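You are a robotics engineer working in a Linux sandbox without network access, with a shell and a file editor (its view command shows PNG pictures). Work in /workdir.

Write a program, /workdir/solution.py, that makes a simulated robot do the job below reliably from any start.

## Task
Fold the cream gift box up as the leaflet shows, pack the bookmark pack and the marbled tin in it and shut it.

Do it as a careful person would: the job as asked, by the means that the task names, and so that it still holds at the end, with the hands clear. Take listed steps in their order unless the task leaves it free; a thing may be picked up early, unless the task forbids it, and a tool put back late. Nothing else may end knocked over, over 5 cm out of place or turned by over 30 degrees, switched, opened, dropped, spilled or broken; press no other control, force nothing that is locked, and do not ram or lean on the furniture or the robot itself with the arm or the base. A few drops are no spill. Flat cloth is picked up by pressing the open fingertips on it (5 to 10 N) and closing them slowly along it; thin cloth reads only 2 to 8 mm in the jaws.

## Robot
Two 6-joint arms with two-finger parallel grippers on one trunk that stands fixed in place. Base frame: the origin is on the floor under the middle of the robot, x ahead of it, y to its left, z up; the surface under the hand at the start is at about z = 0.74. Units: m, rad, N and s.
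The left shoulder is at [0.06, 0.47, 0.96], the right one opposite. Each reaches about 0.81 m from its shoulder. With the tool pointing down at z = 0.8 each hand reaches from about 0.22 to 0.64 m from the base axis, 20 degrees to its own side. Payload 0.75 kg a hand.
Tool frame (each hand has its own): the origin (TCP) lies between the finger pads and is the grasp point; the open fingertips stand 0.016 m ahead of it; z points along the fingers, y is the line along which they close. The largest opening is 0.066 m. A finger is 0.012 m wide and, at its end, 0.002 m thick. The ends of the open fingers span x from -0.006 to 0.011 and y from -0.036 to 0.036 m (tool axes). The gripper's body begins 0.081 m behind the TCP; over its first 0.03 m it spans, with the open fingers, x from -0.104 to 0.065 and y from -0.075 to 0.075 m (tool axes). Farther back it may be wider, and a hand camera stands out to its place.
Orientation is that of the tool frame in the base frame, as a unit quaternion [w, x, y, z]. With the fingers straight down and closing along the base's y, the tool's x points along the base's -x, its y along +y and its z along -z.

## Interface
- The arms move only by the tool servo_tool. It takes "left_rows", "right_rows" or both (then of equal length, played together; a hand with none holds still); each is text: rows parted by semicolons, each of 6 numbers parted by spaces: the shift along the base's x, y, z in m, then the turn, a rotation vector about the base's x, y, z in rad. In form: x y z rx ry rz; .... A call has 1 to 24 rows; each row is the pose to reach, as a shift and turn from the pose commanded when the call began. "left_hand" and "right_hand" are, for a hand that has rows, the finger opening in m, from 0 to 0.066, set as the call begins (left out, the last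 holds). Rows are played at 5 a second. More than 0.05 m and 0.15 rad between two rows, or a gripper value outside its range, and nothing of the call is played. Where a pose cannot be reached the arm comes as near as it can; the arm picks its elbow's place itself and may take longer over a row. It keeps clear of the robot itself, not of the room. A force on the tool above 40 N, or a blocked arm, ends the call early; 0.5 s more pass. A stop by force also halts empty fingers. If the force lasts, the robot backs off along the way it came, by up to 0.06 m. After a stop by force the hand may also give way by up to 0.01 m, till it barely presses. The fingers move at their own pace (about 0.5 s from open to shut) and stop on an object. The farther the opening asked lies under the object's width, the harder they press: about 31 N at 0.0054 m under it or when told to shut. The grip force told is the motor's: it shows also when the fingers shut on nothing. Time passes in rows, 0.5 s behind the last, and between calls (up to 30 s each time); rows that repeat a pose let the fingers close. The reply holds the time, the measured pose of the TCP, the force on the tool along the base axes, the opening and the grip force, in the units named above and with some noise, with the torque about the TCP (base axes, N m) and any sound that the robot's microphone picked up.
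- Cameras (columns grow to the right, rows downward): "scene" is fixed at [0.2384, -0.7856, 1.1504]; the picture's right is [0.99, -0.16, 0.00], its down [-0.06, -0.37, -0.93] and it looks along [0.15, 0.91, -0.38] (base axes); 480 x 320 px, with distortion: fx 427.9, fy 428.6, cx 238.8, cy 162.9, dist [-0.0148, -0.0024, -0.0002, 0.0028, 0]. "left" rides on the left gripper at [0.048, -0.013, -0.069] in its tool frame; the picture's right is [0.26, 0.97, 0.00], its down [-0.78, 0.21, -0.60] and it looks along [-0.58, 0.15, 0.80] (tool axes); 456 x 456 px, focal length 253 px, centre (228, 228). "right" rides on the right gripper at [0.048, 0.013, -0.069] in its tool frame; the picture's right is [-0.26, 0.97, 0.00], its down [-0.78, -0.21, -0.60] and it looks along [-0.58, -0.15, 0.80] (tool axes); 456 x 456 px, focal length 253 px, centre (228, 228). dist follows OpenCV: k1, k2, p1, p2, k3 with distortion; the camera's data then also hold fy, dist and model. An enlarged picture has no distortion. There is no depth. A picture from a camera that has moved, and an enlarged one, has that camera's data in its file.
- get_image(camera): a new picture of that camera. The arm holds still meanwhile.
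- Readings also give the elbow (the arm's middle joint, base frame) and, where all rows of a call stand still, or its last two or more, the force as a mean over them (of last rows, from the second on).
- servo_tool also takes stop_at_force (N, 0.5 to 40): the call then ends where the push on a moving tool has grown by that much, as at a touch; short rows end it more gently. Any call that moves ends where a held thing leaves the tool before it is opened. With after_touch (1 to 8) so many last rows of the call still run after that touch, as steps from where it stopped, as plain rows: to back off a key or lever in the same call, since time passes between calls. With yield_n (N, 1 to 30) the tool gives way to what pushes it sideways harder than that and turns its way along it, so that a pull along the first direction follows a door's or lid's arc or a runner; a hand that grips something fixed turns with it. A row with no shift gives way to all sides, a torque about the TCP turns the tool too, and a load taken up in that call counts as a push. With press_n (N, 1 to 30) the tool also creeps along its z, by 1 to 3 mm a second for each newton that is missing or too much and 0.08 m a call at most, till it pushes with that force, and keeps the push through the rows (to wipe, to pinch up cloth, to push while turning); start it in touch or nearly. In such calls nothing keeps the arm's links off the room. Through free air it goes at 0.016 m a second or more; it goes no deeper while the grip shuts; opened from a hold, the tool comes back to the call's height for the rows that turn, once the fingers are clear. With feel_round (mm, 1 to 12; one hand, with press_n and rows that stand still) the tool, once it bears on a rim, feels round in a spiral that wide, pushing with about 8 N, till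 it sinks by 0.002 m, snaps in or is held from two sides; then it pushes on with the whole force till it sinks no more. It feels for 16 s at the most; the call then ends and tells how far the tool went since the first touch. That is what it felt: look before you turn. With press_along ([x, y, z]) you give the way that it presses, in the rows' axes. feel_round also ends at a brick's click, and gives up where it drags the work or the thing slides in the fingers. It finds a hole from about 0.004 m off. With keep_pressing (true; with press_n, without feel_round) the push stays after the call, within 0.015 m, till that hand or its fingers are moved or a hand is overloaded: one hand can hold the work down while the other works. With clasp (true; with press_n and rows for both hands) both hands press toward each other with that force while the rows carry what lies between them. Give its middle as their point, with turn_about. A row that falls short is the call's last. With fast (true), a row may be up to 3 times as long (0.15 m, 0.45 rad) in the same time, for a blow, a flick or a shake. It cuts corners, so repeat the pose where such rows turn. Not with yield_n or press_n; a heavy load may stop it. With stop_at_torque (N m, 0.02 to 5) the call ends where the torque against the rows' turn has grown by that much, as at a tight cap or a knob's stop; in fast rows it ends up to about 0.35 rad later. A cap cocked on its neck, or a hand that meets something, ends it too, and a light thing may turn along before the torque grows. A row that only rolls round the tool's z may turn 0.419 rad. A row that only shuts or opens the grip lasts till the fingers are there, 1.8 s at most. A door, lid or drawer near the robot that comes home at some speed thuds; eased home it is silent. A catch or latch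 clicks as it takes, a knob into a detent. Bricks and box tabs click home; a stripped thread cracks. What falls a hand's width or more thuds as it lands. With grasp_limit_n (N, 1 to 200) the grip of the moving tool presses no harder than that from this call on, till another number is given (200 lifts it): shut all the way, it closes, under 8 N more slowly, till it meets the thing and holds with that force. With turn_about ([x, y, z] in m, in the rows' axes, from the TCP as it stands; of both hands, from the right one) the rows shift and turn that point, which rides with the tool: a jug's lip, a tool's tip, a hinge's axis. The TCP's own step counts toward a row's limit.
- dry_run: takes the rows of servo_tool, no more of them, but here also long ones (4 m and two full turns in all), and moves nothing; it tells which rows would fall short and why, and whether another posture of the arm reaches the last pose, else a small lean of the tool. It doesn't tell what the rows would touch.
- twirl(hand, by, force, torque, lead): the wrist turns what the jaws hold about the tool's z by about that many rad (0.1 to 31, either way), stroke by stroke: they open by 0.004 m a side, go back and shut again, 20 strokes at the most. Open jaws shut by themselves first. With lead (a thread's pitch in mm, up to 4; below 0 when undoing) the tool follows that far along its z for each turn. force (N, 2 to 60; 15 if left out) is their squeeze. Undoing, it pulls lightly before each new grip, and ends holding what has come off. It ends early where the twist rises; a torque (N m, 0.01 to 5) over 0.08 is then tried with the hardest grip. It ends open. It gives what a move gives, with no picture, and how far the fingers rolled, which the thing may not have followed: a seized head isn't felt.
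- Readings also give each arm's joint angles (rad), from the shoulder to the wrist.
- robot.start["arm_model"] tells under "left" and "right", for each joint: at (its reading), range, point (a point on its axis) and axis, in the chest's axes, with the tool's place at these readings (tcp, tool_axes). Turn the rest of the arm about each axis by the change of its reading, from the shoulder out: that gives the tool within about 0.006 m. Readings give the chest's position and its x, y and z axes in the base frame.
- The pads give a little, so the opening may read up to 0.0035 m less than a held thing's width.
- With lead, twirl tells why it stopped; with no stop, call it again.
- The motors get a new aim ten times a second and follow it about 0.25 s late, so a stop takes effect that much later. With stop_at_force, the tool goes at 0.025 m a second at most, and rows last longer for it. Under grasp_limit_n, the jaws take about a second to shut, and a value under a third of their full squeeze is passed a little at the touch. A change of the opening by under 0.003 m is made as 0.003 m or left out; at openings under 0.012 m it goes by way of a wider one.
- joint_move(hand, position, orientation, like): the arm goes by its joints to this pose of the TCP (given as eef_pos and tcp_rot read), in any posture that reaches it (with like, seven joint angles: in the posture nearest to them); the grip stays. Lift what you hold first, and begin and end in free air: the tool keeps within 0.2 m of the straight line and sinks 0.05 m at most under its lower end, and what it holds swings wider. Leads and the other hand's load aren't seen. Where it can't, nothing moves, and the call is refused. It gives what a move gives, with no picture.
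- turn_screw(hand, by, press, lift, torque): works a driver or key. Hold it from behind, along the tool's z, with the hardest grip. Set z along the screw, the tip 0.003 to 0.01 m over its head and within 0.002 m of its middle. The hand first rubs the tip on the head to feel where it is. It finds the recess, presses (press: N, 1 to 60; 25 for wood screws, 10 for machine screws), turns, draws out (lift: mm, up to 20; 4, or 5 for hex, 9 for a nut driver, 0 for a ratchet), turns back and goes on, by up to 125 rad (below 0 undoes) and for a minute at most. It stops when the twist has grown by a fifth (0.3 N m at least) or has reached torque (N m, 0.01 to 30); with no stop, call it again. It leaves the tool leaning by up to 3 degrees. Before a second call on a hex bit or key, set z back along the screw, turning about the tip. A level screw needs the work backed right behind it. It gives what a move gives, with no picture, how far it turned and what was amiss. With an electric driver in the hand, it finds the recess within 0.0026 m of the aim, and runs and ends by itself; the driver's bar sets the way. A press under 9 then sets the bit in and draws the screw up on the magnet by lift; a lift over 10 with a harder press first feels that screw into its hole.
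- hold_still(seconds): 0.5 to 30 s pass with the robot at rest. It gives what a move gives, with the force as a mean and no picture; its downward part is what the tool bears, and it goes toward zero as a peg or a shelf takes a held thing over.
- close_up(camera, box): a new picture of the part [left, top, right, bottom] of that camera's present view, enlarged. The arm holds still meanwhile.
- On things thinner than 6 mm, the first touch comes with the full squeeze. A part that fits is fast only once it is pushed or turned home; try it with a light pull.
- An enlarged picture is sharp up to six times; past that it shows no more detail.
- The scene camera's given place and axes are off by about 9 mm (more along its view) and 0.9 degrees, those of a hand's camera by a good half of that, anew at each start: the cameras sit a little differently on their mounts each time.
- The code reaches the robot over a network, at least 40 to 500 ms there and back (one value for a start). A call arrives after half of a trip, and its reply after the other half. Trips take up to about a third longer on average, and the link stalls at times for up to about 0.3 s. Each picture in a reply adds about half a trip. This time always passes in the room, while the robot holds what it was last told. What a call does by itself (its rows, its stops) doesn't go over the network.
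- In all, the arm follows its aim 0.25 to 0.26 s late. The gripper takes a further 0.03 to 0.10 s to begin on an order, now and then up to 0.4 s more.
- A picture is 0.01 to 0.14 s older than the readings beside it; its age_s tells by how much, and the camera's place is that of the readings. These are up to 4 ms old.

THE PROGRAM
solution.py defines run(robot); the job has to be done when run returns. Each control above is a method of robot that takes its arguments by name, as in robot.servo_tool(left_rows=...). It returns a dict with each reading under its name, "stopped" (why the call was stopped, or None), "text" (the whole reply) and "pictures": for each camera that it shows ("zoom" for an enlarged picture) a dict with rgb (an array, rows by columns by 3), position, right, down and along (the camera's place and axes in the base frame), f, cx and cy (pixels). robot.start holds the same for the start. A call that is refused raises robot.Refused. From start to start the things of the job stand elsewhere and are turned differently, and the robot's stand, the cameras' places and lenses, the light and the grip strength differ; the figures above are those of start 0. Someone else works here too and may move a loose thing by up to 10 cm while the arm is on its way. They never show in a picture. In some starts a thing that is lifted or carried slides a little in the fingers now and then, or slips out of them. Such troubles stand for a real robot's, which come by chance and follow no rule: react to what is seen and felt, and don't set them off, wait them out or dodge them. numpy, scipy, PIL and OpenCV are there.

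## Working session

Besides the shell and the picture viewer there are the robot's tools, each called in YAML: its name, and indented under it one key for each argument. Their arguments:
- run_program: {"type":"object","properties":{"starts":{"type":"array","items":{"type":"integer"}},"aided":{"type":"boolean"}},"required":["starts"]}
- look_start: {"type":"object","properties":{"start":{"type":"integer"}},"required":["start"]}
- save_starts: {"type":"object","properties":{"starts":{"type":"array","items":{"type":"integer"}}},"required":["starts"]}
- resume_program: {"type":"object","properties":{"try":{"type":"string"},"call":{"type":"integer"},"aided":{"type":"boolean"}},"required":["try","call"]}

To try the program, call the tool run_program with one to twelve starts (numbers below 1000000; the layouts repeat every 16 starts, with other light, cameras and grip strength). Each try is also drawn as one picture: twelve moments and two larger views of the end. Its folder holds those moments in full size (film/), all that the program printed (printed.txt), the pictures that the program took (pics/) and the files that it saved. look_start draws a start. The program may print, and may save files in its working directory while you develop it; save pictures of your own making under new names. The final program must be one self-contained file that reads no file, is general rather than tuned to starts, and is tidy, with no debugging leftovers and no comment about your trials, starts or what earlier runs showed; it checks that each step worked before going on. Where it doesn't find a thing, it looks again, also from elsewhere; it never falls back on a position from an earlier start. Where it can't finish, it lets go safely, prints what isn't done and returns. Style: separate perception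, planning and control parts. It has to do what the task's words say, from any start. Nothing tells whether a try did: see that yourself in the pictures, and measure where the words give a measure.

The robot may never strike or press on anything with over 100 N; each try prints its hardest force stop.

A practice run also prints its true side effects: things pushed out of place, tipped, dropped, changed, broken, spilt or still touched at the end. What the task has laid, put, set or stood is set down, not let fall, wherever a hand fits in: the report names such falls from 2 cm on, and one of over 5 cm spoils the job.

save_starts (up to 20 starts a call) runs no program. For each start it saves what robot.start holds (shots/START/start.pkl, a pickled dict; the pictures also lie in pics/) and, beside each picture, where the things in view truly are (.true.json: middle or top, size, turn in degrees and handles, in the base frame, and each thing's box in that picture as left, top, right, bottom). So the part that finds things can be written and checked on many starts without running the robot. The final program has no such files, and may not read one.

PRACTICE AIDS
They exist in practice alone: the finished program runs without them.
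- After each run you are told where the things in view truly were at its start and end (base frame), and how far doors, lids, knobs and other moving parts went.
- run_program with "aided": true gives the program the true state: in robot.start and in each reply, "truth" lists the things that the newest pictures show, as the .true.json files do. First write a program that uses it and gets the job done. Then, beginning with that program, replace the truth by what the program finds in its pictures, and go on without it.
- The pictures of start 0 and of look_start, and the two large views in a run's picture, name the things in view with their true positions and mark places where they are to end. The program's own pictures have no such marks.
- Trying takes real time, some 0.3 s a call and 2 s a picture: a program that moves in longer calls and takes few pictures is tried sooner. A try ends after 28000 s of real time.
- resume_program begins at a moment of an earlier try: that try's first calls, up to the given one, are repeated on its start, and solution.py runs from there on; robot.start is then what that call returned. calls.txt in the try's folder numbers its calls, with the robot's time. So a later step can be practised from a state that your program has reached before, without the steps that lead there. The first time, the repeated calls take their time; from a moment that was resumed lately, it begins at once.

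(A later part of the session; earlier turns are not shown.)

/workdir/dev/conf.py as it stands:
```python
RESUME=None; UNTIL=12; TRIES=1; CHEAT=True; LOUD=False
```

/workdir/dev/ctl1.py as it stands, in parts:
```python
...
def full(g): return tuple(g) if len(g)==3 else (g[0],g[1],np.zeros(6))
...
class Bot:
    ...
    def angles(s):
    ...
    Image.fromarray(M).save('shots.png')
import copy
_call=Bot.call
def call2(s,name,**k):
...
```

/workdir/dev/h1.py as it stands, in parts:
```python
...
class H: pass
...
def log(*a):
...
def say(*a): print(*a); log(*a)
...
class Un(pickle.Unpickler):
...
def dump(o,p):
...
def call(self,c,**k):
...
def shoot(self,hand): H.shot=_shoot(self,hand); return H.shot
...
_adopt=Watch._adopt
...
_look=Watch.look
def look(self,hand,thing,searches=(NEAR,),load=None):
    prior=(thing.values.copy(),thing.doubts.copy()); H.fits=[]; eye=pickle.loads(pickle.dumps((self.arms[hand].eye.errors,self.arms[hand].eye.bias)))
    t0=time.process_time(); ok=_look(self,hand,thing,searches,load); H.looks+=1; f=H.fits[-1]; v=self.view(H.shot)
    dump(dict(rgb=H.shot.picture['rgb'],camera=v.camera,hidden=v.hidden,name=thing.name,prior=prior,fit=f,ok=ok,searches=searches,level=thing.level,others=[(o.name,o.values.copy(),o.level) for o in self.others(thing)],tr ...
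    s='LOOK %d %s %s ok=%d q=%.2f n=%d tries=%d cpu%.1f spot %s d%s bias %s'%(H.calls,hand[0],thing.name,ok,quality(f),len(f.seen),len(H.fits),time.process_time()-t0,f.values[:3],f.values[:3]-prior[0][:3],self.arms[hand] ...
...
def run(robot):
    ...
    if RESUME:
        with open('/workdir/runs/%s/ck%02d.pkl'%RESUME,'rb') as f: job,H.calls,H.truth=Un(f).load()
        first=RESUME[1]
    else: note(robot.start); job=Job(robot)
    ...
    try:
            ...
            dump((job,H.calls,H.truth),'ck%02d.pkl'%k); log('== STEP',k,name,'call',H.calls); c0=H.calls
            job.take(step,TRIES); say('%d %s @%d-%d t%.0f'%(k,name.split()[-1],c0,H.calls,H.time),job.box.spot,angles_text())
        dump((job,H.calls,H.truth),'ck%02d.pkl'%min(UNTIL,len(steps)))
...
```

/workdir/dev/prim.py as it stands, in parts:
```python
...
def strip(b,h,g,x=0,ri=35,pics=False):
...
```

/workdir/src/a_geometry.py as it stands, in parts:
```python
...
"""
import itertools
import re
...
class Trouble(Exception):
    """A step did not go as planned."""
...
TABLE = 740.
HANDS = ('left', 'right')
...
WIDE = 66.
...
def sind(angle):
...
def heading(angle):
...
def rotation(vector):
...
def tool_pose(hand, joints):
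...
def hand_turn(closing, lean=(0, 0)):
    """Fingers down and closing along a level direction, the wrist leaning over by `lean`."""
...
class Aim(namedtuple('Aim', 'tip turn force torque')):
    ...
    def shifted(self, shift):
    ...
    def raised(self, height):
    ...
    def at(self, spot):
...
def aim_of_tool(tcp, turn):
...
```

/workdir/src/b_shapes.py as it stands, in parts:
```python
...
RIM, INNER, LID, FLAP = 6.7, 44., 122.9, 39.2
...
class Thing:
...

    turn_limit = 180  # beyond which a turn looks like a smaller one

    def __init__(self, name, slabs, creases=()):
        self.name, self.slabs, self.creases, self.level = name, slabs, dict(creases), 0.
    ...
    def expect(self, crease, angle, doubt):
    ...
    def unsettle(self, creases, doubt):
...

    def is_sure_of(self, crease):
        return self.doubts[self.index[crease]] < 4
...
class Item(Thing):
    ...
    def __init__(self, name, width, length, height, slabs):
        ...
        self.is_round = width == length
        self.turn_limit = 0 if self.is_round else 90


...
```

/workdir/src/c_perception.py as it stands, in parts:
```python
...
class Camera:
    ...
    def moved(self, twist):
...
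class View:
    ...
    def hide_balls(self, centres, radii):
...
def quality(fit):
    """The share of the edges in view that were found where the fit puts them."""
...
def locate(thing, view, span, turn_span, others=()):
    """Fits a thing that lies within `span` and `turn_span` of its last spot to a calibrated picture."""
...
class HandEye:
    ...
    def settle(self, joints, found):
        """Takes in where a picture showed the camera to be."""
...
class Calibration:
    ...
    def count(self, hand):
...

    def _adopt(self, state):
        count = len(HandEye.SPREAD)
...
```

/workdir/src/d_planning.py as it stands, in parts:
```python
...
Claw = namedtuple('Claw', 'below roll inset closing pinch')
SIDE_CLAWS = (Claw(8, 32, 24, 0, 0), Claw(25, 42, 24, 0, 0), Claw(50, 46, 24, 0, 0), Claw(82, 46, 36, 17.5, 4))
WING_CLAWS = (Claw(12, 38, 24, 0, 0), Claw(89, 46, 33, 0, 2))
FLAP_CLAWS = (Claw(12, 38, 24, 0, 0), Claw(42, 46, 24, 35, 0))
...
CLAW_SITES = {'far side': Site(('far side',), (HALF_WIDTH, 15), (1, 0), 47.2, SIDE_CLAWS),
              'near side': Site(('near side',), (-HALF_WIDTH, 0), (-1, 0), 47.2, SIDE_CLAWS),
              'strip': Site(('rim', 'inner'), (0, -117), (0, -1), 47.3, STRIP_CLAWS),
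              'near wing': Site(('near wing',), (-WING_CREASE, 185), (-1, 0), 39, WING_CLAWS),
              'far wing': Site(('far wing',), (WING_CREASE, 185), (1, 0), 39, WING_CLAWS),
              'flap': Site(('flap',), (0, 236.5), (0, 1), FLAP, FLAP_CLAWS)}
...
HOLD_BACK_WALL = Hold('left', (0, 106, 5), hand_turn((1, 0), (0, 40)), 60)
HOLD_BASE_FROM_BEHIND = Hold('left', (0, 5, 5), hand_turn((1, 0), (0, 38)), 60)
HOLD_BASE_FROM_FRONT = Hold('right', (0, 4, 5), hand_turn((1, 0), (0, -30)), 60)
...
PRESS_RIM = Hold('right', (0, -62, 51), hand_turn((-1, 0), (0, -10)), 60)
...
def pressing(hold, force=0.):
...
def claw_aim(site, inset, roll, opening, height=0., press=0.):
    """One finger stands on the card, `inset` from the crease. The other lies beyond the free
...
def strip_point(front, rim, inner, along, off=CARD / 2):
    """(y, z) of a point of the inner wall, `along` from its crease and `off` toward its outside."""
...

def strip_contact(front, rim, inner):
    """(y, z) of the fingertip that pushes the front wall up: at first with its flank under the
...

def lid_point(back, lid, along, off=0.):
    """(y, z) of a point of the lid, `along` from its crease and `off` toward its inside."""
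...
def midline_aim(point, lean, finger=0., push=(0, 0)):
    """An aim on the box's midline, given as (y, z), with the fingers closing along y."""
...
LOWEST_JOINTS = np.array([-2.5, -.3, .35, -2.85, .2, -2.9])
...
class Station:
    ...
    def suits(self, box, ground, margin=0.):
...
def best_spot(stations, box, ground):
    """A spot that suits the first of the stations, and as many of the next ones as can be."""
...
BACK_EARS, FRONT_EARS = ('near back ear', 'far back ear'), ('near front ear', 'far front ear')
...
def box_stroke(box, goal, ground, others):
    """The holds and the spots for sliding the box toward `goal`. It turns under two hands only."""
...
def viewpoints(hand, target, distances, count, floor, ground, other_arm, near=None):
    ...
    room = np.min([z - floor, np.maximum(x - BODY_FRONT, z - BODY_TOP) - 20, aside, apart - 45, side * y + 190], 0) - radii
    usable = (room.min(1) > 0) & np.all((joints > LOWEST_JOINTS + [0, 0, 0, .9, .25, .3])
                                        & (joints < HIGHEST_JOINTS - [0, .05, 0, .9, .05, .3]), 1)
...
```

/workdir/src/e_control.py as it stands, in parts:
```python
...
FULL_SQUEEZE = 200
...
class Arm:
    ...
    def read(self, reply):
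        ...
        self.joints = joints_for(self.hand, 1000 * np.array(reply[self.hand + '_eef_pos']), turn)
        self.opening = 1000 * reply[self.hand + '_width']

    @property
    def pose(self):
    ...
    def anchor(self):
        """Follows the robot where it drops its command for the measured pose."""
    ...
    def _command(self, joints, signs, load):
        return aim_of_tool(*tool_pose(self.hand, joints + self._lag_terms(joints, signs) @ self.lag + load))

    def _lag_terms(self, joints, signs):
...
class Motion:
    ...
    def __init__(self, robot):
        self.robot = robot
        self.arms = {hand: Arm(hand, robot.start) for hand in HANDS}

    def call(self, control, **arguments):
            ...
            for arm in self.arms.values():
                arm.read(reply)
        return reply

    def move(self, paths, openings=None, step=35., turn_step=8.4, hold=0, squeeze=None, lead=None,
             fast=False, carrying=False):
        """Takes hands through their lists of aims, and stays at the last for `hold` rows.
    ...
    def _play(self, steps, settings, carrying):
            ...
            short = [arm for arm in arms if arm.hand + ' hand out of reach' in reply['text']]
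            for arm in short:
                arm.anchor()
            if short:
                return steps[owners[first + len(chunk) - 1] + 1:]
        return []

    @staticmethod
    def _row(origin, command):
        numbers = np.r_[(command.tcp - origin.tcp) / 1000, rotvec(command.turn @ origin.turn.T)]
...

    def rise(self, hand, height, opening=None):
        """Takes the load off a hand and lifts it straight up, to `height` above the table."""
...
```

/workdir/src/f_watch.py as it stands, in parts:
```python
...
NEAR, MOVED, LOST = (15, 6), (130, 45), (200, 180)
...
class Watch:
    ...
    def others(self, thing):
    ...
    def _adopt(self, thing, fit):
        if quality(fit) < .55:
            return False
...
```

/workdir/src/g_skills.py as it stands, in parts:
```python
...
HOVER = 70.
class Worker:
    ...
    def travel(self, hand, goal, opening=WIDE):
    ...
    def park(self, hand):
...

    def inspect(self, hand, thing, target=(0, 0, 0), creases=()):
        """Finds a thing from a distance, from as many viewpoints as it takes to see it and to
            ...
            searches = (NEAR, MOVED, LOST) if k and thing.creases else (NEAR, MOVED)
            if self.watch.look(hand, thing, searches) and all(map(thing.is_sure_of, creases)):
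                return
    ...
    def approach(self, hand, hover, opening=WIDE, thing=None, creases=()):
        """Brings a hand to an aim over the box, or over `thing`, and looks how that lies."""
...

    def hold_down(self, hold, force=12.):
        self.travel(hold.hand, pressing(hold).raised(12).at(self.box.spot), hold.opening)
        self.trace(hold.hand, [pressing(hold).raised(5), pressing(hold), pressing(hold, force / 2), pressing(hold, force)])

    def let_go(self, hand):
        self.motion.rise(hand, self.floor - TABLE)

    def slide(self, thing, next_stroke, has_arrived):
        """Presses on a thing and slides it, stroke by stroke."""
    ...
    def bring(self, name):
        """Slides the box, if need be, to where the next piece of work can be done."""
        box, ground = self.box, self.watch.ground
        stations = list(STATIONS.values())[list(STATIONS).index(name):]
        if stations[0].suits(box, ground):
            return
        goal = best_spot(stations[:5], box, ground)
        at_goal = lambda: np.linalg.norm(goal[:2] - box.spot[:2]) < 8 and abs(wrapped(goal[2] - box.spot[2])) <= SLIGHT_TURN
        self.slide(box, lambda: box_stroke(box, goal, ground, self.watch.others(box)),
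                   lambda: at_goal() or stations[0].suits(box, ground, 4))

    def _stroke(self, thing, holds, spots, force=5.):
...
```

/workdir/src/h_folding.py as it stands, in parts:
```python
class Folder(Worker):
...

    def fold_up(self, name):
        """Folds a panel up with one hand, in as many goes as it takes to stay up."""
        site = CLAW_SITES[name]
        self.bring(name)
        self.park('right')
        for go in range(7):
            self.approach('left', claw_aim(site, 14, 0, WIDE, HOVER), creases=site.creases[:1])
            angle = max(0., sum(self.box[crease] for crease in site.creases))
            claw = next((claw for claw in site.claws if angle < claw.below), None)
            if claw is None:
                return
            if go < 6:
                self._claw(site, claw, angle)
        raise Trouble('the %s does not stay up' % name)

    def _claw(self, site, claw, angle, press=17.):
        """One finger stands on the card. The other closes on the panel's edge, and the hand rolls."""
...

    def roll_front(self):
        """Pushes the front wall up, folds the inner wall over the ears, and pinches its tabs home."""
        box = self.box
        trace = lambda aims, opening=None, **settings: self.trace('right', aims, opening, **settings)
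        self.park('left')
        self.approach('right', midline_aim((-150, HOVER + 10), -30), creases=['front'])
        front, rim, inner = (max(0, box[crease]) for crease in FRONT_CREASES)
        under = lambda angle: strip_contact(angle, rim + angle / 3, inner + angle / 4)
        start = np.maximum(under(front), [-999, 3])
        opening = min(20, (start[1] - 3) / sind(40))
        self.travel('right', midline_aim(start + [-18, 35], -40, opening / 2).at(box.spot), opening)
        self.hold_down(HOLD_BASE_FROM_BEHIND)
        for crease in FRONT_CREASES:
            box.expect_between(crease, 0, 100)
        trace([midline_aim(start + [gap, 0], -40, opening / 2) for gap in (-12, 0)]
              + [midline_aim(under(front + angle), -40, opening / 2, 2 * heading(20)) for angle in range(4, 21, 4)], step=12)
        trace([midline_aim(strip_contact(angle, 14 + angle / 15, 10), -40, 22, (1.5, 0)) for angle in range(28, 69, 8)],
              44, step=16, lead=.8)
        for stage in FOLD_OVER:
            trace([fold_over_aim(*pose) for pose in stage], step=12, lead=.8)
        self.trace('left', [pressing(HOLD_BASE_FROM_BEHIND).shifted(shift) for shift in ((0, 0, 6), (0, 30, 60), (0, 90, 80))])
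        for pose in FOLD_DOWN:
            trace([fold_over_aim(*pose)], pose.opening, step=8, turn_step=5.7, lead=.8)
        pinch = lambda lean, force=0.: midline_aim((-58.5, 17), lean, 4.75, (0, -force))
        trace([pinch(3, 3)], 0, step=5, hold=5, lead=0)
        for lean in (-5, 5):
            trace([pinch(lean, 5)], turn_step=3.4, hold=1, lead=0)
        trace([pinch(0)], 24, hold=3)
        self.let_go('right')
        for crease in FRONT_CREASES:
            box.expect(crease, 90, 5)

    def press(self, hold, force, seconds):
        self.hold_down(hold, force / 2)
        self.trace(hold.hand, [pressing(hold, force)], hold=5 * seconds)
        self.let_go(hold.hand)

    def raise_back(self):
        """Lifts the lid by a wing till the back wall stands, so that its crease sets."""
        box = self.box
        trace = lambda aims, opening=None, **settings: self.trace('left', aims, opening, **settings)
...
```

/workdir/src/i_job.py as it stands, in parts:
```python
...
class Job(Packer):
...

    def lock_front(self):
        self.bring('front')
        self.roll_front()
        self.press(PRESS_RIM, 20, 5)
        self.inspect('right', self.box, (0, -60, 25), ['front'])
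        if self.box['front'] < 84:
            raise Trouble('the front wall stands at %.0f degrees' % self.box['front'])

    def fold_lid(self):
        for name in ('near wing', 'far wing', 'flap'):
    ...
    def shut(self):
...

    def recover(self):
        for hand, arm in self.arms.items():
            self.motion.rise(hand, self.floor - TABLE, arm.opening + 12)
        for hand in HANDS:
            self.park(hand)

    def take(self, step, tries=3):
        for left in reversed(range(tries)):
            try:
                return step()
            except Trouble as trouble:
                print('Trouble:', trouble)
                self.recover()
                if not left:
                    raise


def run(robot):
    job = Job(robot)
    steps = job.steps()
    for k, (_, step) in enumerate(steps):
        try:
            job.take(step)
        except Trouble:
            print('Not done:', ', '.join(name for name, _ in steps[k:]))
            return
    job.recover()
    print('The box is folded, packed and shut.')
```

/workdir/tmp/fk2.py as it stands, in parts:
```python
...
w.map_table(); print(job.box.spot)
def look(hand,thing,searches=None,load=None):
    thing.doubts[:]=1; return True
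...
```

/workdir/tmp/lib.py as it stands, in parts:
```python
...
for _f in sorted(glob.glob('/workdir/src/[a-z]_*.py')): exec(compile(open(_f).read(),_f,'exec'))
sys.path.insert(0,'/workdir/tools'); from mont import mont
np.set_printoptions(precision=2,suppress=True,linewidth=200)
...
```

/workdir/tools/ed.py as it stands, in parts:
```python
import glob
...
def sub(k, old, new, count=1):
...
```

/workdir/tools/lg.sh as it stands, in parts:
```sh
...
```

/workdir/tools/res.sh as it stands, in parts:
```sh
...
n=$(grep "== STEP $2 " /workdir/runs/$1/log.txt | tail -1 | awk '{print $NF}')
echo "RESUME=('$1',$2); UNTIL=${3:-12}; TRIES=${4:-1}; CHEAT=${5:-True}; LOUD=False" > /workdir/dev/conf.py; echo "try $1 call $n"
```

View /workdir/tmp/lv.png

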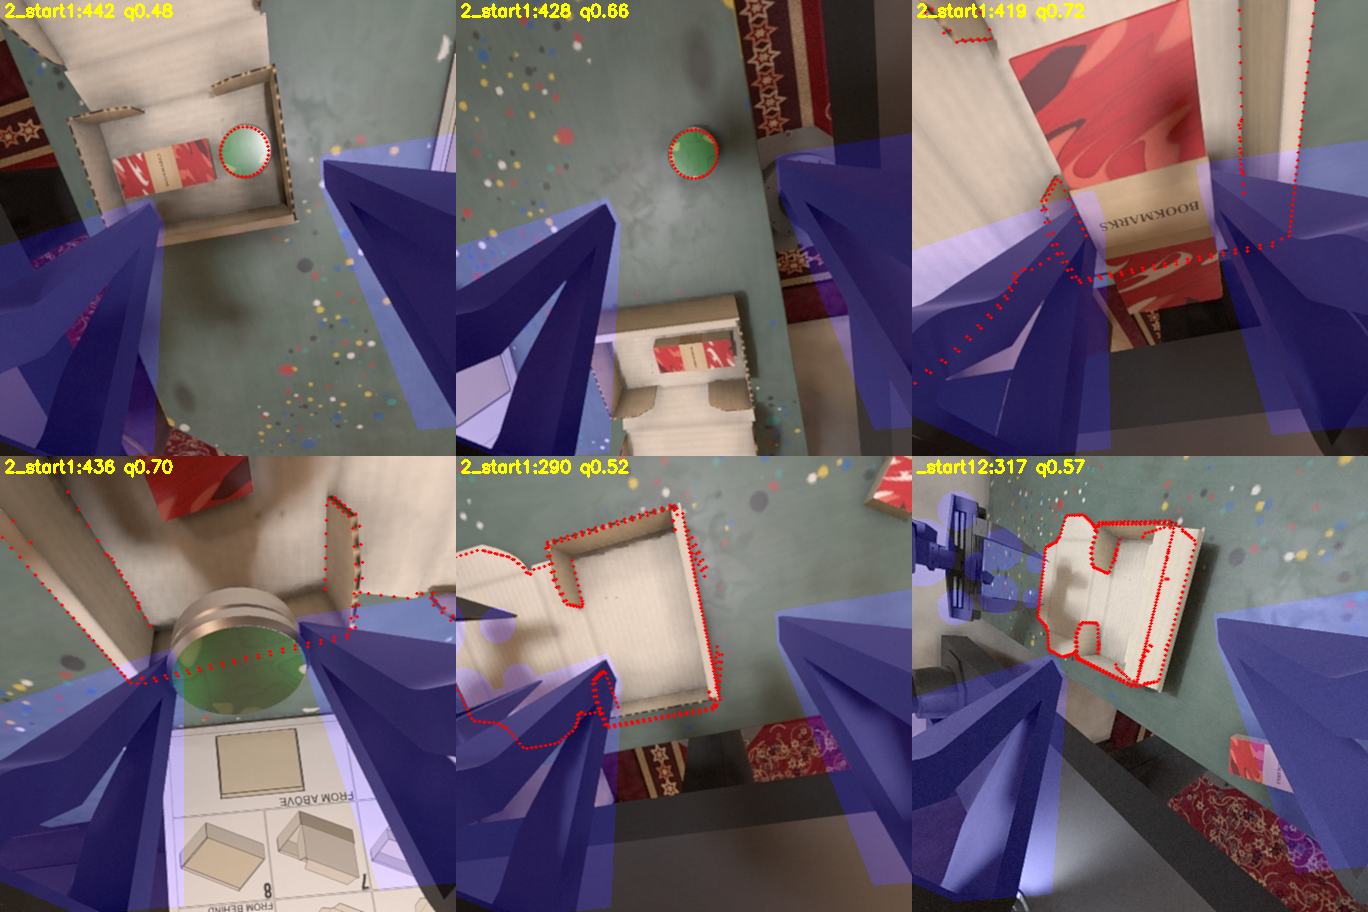

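```bash
cd /workdir
cat > tmp/p1.py <<'EOF'
import sys; sys.path.insert(0,'/workdir/tools')
from ed import *
# ---- control
sub('e',"""        self.opening = 1000 * reply[self.hand + '_width']
""","""        self.opening = 1000 * reply[self.hand + '_width']
        self.is_flipped = reply[self.hand + '_joint angles'][5] < 0
""")
sub('e',"""        return aim_of_tool(*tool_pose(self.hand, joints + self._lag_terms(joints, signs) @ self.lag + load))
""","""        tcp, turn = tool_pose(self.hand, joints + self._lag_terms(joints, signs)[:, 6:] @ self.lag[6:] + load)
        return aim_of_tool(tcp + 1000 * self.lag[:3], turn @ rotation(self.lag[3:6]))
""")
sub('e',"""        self.robot = robot
""","""        self.robot, self.clicks = robot, 0
""")
sub('e',"""                arm.read(reply)
        return reply
""","""                arm.read(reply)
        self.clicks += ''.join(re.findall('heard: (.*)', reply['text'])).count('click')
        return reply
""")
sub('e',"""            for arm in short:
                arm.anchor()
            if short:
                return steps[owners[first + len(chunk) - 1] + 1:]
""","""            for arm in short:
                arm.anchor()
            done = owners[first + len(chunk) - 1]
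            if any(arm.is_flipped or np.linalg.norm(arm.goal.tip - steps[done][arm.hand].tip) > 25 for arm in short):
                raise Trouble('an arm does not reach its aim')
            if short:
                return steps[done + 1:]
""")
between('e',"    def rise(self",None,'''    def rise(self, hand, height):
        """Takes the load off a hand and lifts it straight up, to `height` above the table."""
        goal = self.arms[hand].goal
        self.move({hand: [goal.raised(6), goal.raised(max(12, TABLE + height - goal.tip[2]))]})

    def back_out(self, hand, floor):
        """Opens a hand, wherever it is, and draws it back along its fingers."""
        goal = self.arms[hand].goal.raised(2)
        if goal.tip[2] < floor:
            self.move({hand: [goal]})
            self.move({hand: [goal, goal, goal.shifted(-45 * goal.turn[:, 2])]}, {hand: WIDE}, step=15, squeeze=FULL_SQUEEZE)
            self.rise(hand, floor - TABLE)

    def unflip(self, hand):
        """Brings a raised arm whose wrist has turned over back to its posture at the start."""
        arm, start = self.arms[hand], self.robot.start
        if arm.is_flipped:
            self.call('joint_move', hand=hand, position=start[hand + '_eef_pos'], orientation=start[hand + '_tcp_rot'],
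                      like=start[hand + '_joint angles'])
            arm.anchor()
''')
# ---- planning
sub('d',"Claw(82, 46, 36, 17.5, 4))","Claw(81, 46, 36, 18.3, 4))")
sub('d',"Claw(89, 46, 33, 0, 2))","Claw(88, 46, 33, 0, 4))")
sub('d',"hand_turn((1, 0), (0, 38)), 60)","hand_turn((1, 0), (0, 38)), 30)")
sub('d',"(joints > LOWEST_JOINTS + [0, 0, 0, .9, .25, .3])","(joints > LOWEST_JOINTS + [0, 0, .4, .9, .25, .3])")
between('d',"def strip_contact(","def lid_point(",'''def strip_contact(front, rim, inner, along=32, off=3.4):
    """(y, z) of the fingertip that pushes the front wall up: at first with its flank under the
    inner wall's edge, later with its tip on that wall."""
    if front + rim + inner < 70:
        return strip_point(front, rim, inner, INNER) - 12 * heading(110) - 3 * heading(20)
    return strip_point(front, rim, inner, along, off)


FRONT_CREASES = ('front', 'rim', 'inner')
LOCKED = (89.5, 80, 98)
# How the three creases come to rest, the farther they were folded.
FRONT_STATES = ((0, 8, 0), (15, 12, 2), (30, 15, 3), (45, 18, 5), (48, 30, 15), (50, 42, 30), (50, 53, 54), LOCKED)

# The way of the leading finger as it raises the front wall, folds the inner wall over the rim,
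# and takes it down inside.
Fold = namedtuple('Fold', 'front rim inner along off lean opening push')
FOLD_UP = [Fold(front, 14 + front / 15, 10, 32, 3.4, 40, 44, (1.5, 0)) for front in range(28, 69, 8)]
FOLD_OVER = ([Fold(78, 19, 10, 32, 3.4, 40, 44, (1.5, 0)), Fold(88, 20, 10, 32, 3.4, 40, 44, (1.5, 0))],
             [Fold(88, 30, 14, 32, 3.4, 34, 44, (1.5, -1)), Fold(88, 42, 14, 32, 3.4, 31.6, 44, (1.5, -1))],
             [Fold(86, 56, 17, 32, 3, 27, 44, (1, -3)), Fold(84, 70, 20, 33, 2.5, 22, 44, (0, -4))])
FOLD_DOWN = (Fold(85, 82, 22, 33, 2, 12, 44, (0, -4)), Fold(86, 90, 30, 33, 1.4, 0, 39, (0, -4)),
             Fold(89, 92, 58, 33, 1.4, -3, 27, (0, -3)))


def fold_aim(pose, front, rim, inner):
    """The aim for a pose, where the creases already rest at the given angles."""
    pose = pose._replace(front=max(front, pose.front))
    if rim + inner > pose.rim + pose.inner:
        pose = pose._replace(rim=rim, inner=inner, lean=min(pose.lean, np.interp(rim + inner, (30, 90), (40, 22))))
    return midline_aim(strip_contact(*pose[:5]), -pose.lean, pose.opening / 2, pose.push)


''')
# ---- watch
between('f',"    def look(self","    def _adopt(",'''    def look(self, hand, thing, searches=(NEAR,), load=None, guesses=({},)):
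        """Fits a thing to a new picture, searching as widely as need be. Tells whether it showed.
        `load` is an item in the hand. Each of the `guesses` gives angles that creases may have."""
        shot = self.shoot(hand)
        view = self.view(shot)
        if load:
            pose = self.arms[hand].pose
            ends = np.outer(np.linspace(-.5, .5, 5), (load.length - load.width) * pose.turn[:, 0])
            view.hide_balls(pose.tcp + ends, np.full(5, .75 * load.width))
        for span, turn_span in searches:
            fits = [locate(thing.supposing(guess, (span, turn_span) != NEAR), view, span,
                           turn_span * (1 if thing.creases else 3), self.others(thing)) for guess in guesses]
            fit = max(fits, key=quality)
            if self._adopt(thing, fit):
                self.arms[hand].eye.settle(shot.joints, fit.camera)
                return True
        return False

''')
sub('f',"if quality(fit) < .55:","if quality(fit) < thing.least_quality:")
sub('b',"""    turn_limit = 180  # beyond which a turn looks like a smaller one
""","""    turn_limit = 180  # beyond which a turn looks like a smaller one
    least_quality = .55  # of a fit to a picture
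""")
sub('b',"""        self.turn_limit = 0 if self.is_round else 90
""","""        self.turn_limit, self.least_quality = (0, .45) if self.is_round else (90, .55)
""")
sub('b',"""    def is_sure_of(""","""    def supposing(self, angles, moved):
        \"\"\"A copy whose creases stand at about the given angles, and that may have been moved.\"\"\"
        other = copy.copy(self)
        other.values, other.doubts = self.values.copy(), self.doubts.copy()
        other.doubts[:3] += 100 * moved
        for crease, angle in angles.items():
            other.expect(crease, angle, 5)
        return other

    def is_sure_of(""")
sub('a',"import itertools","import copy\nimport itertools")
# ---- skills
sub('g',"def inspect(self, hand, thing, target=(0, 0, 0), creases=()):","def inspect(self, hand, thing, target=(0, 0, 0), creases=(), guesses=({},)):")
sub('g',"self.watch.look(hand, thing, searches) and","self.watch.look(hand, thing, searches, guesses=guesses) and")
sub('g',"""        if stations[0].suits(box, ground):
            return
        goal = best_spot(stations[:5], box, ground)
""","""        if stations[0].suits(box, ground):
            return False
        goal = best_spot(stations[:5], box, ground)
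""")
sub('g',"""        self.slide(box, lambda: box_stroke(box, goal, ground, self.watch.others(box)),
                   lambda: at_goal() or stations[0].suits(box, ground, 4))
""","""        if at_goal():
            return False
        self.slide(box, lambda: box_stroke(box, goal, ground, self.watch.others(box)),
                   lambda: at_goal() or stations[0].suits(box, ground, 6))
        return True
""")
sub('g','''"""Slides the box, if need be, to where the next piece of work can be done."""''','''"""Slides the box to where the next piece of work can be done. Tells whether it had to."""''')
between('h',"    def fold_up(","    def _claw(",'''    def fold_up(self, name):
        """Folds a panel up with one hand, in as many goes as it takes to stay up."""
        site = CLAW_SITES[name]
        self.bring(name)
        for _ in range(10):
            self.park('right')
            self.approach('left', claw_aim(site, 14, 0, WIDE, HOVER), creases=site.creases[:1])
            angle = max(0., sum(self.box[crease] for crease in site.creases))
            claw = next((claw for claw in site.claws if angle < claw.below), None)
            if claw is None:
                return
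            if not self.bring(name):
                self._claw(site, claw, angle)
        raise Trouble('the %s does not stay up' % name)

''')
between('h',"    def roll_front(","    def raise_back(",'''    def roll_front(self):
        """Pushes the front wall up, and folds the inner wall over the ears and down inside."""
        box = self.box
        trace = lambda aims, opening=None, **settings: self.trace('right', aims, opening, **settings)
        self.park('left')
        self.approach('right', midline_aim((-150, HOVER + 10), -30), creases=['front'])
        front, rim, inner = (max(0, box[crease]) for crease in FRONT_CREASES)
        folding = lambda poses: [fold_aim(pose, front, rim, inner) for pose in poses]
        under = lambda angle: strip_contact(angle, rim + angle / 3, inner + angle / 4)
        start = np.maximum(under(front), [-999, 3])
        opening = min(20, (start[1] - 3) / sind(40)) if front < 20 else 44
        first = midline_aim(start, -40, opening / 2) if front < 20 else folding(FOLD_UP)[0]
        self.travel('right', first.raised(35).shifted([0, -18, 0]).at(box.spot), opening)
        self.hold_down(HOLD_BASE_FROM_BEHIND)
        lifting = [midline_aim(under(angle), -40, opening / 2, 2 * heading(20)) for angle in np.arange(front + 4, 22, 4)]
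        trace([first.raised(0).shifted([0, -12, 0]), first] + lifting, step=12)
        trace(folding(FOLD_UP), 44, step=16, lead=.8)
        for stage in FOLD_OVER:
            trace(folding(stage), step=12, lead=.8)
        self.trace('left', [pressing(HOLD_BASE_FROM_BEHIND).raised(6).shifted([0, *shift]) for shift in ((0, 0), (37, 55), (95, 62))])
        self.trace('left', [pressing(HOLD_BACK_WALL).raised(height) for height in (40, 12)], HOLD_BACK_WALL.opening)
        self.press_on(HOLD_BACK_WALL)
        for pose in FOLD_DOWN:
            trace(folding([pose]), pose.opening, step=8, turn_step=5.7, lead=.8)

    def pinch_tabs_home(self):
        """Pinches the inner wall to the front wall. Rocking the hand outward lifts the tabs over the
        floor of the box, and rocking it inward sets them in their slots, where they click."""
        arm, clicks = self.arms['right'], self.motion.clicks + TABS
        trace = lambda aims, opening=None, **settings: self.trace('right', aims, opening, lead=0, **settings)
        pinch = lambda lean, force=0.: midline_aim((-58.5, 17), lean, 4.75, (0, -force))
        trace([pinch(3, 3)], 0, step=5, hold=5)
        for lean in (6, 9, 12, 14):
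            trace([pinch(-lean, 2)], turn_step=3.4, hold=2)
            trace([pinch(6, 8)], turn_step=3.4, hold=2)
            if self.motion.clicks >= clicks or lean > 6 and arm.opening < 9.5:
                break
        trace([pinch(0).raised(3)], 24, hold=3)
        self.let_go('right')
        self.let_go('left')
        if self.motion.clicks < clicks and self.is_locked():
            self.press(PRESS_RIM, 22)
        return self.motion.clicks >= clicks

    def is_locked(self):
        """Looks whether the front wall stands, or how far it has sprung back."""
        for name in FRONT_EARS:
            self.box.expect(name, 86, 2.4)
        self.box.unsettle(('near side', 'far side') + BACK_EARS, 4)
        self.park('left')
        self.inspect('right', self.box, (0, -70, 25), ['front'], [dict(zip(FRONT_CREASES, state)) for state in FRONT_STATES])
        return self.box['front'] > 80

    def press(self, hold, force):
        self.hold_down(hold, force / 2)
        self.trace(hold.hand, [pressing(hold, force)], hold=5)
        self.let_go(hold.hand)

''')
sub('g',"""    def hold_down(self, hold, force=12.):
        self.travel(hold.hand, pressing(hold).raised(12).at(self.box.spot), hold.opening)
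""","""    def hold_down(self, hold, force=12.):
        self.travel(hold.hand, pressing(hold).raised(12).at(self.box.spot), hold.opening)
        self.press_on(hold, force)

    def press_on(self, hold, force=12.):
""")
sub('d',"LOCKED = (89.5, 80, 98)\n","TABS, LOCKED = 2, (89.5, 80, 98)\n")
between('i',"    def lock_front(","    def fold_lid(",'''    def lock_front(self):
        if self.is_locked():
            return self.press(PRESS_RIM, 22)
        self.bring('front')
        self.roll_front()
        if not (self.pinch_tabs_home() and self.is_locked()):
            raise Trouble('the tabs have not clicked home')

''')
between('i',"    def recover(",None,'''    def recover(self):
        """Gets both hands clear of the work."""
        for hand in HANDS:
            self.motion.back_out(hand, self.floor)
        for hand in HANDS:
            self.motion.unflip(hand)
            self.park(hand)

    def take(self, step, tries=4):
        """Tells whether the step was done."""
        for attempt in range(tries):
            try:
                if attempt:
                    self.recover()
                step()
                return True
            except Trouble as trouble:
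                print('Trouble:', trouble)
        return False


def run(robot):
    job = Job(robot)
    steps = job.steps()
    while steps and job.take(steps[0][1]):
        steps.pop(0)
    job.take(job.recover)
    print('Not done: ' + ', '.join(name for name, _ in steps) if steps else 'The box is folded, packed and shut.')
''')
# ---- harness
sub('dev/h1.py',"def look(self,hand,thing,searches=(NEAR,),load=None):","def look(self,hand,thing,searches=(NEAR,),load=None,guesses=({},)):")
sub('dev/h1.py',"ok=_look(self,hand,thing,searches,load)","ok=_look(self,hand,thing,searches,load,guesses)")
sub('dev/h1.py',"ok=ok,searches=searches,","ok=ok,searches=searches,guesses=guesses,")
sub('dev/h1.py',"job.take(step,TRIES); say(","""ok=job.take(step,TRIES)
            if not ok: job.take(job.recover); dump((job,H.calls,H.truth),'ck%02df.pkl'%k); log('== STEP',str(k)+'f','failed call',H.calls); raise Trouble('')
            say(""")
sub('dev/h1.py',"""with open('/workdir/runs/%s/ck%02d.pkl'%RESUME,'rb') as f: job,H.calls,H.truth=Un(f).load()
        first=RESUME[1]""","""first=int(str(RESUME[1]).strip('f'))
        with open('/workdir/runs/%s/ck%02d%s.pkl'%(RESUME[0],first,'f'*('f' in str(RESUME[1]))),'rb') as f: job,H.calls,H.truth=Un(f).load()
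        exec(globals().get('PATCH',''))""")
sub('tools/res.sh',"""RESUME=('$1',$2)""","""RESUME=('$1','$2')""")
sub('tmp/fk2.py',"def look(hand,thing,searches=None,load=None):","def look(hand,thing,searches=None,load=None,guesses=None):")
EOF
python3 tmp/p1.py; tools/build.sh dev/h1.py; cat tmp/fake.py | head -40
```

```text
import sys; sys.path.insert(0,'/workdir/tmp')
from lib import *
class Fake:
    "kinematic stand-in: arms follow exactly; pictures are the start pictures"
    class Refused(Exception): pass
    def __init__(s,k):
        s.start=pickle.load(open(f'/workdir/shots/{k}/start.pkl','rb')); s.p={h:(np.array(s.start[h+'_eef_pos']),qmat(s.start[h+'_tcp_rot'])) for h in HANDS}; s.t=0; s.n=0; s.w={h:.066 for h in HANDS}
    def servo_tool(s,**k):
        s.n+=1
        for h in HANDS:
            if h+'_rows' in k:
                R=np.array([[float(x) for x in r.split()] for r in k[h+'_rows'].split(';')]); assert len(R)<=24
                d=np.diff(np.vstack([np.zeros(6),R]),axis=0); assert np.linalg.norm(d[:,:3],axis=1).max()<(.15 if k.get('fast') else .05)
                s.p[h]=(s.p[h][0]+R[-1,:3],rotation(R[-1,3:])@s.p[h][1]); s.w[h]=k.get(h+'_hand',s.w[h])
        s.t+=len(R)*.2+.5
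        r={'stopped':None,'text':''}
        for h in HANDS: r.update({h+'_eef_pos':s.p[h][0],h+'_tcp_rot':np.roll(Rotation.from_matrix(s.p[h][1]).as_quat(),1),h+'_width':s.w[h]})
        return r
    def get_image(s,camera): return {'text':'','pictures':{camera:s.start['pictures'][camera]}}
if __name__=='__main__':
  for k in (12,7,10):
    r=Fake(k); w=Worker(r); w.watch.sight_blank=lambda shot: print(shot.hand,w.arms[shot.hand].goal.tip,w.arms[shot.hand].joints) or 1
    t=time.time(); w.survey(); print(r.t,r.n,time.time()-t,w.box.spot)
```

```bash
cd /workdir; ls; wc -l src/*
```

```text
__pycache__
dev
pics
runs
shots
solution.py
src
start0
tmp
tools
   178 src/a_geometry.py
   196 src/b_shapes.py
   384 src/c_perception.py
   443 src/d_planning.py
   227 src/e_control.py
   105 src/f_watch.py
   141 src/g_skills.py
   244 src/h_folding.py
   120 src/i_job.py
  2038 total
```

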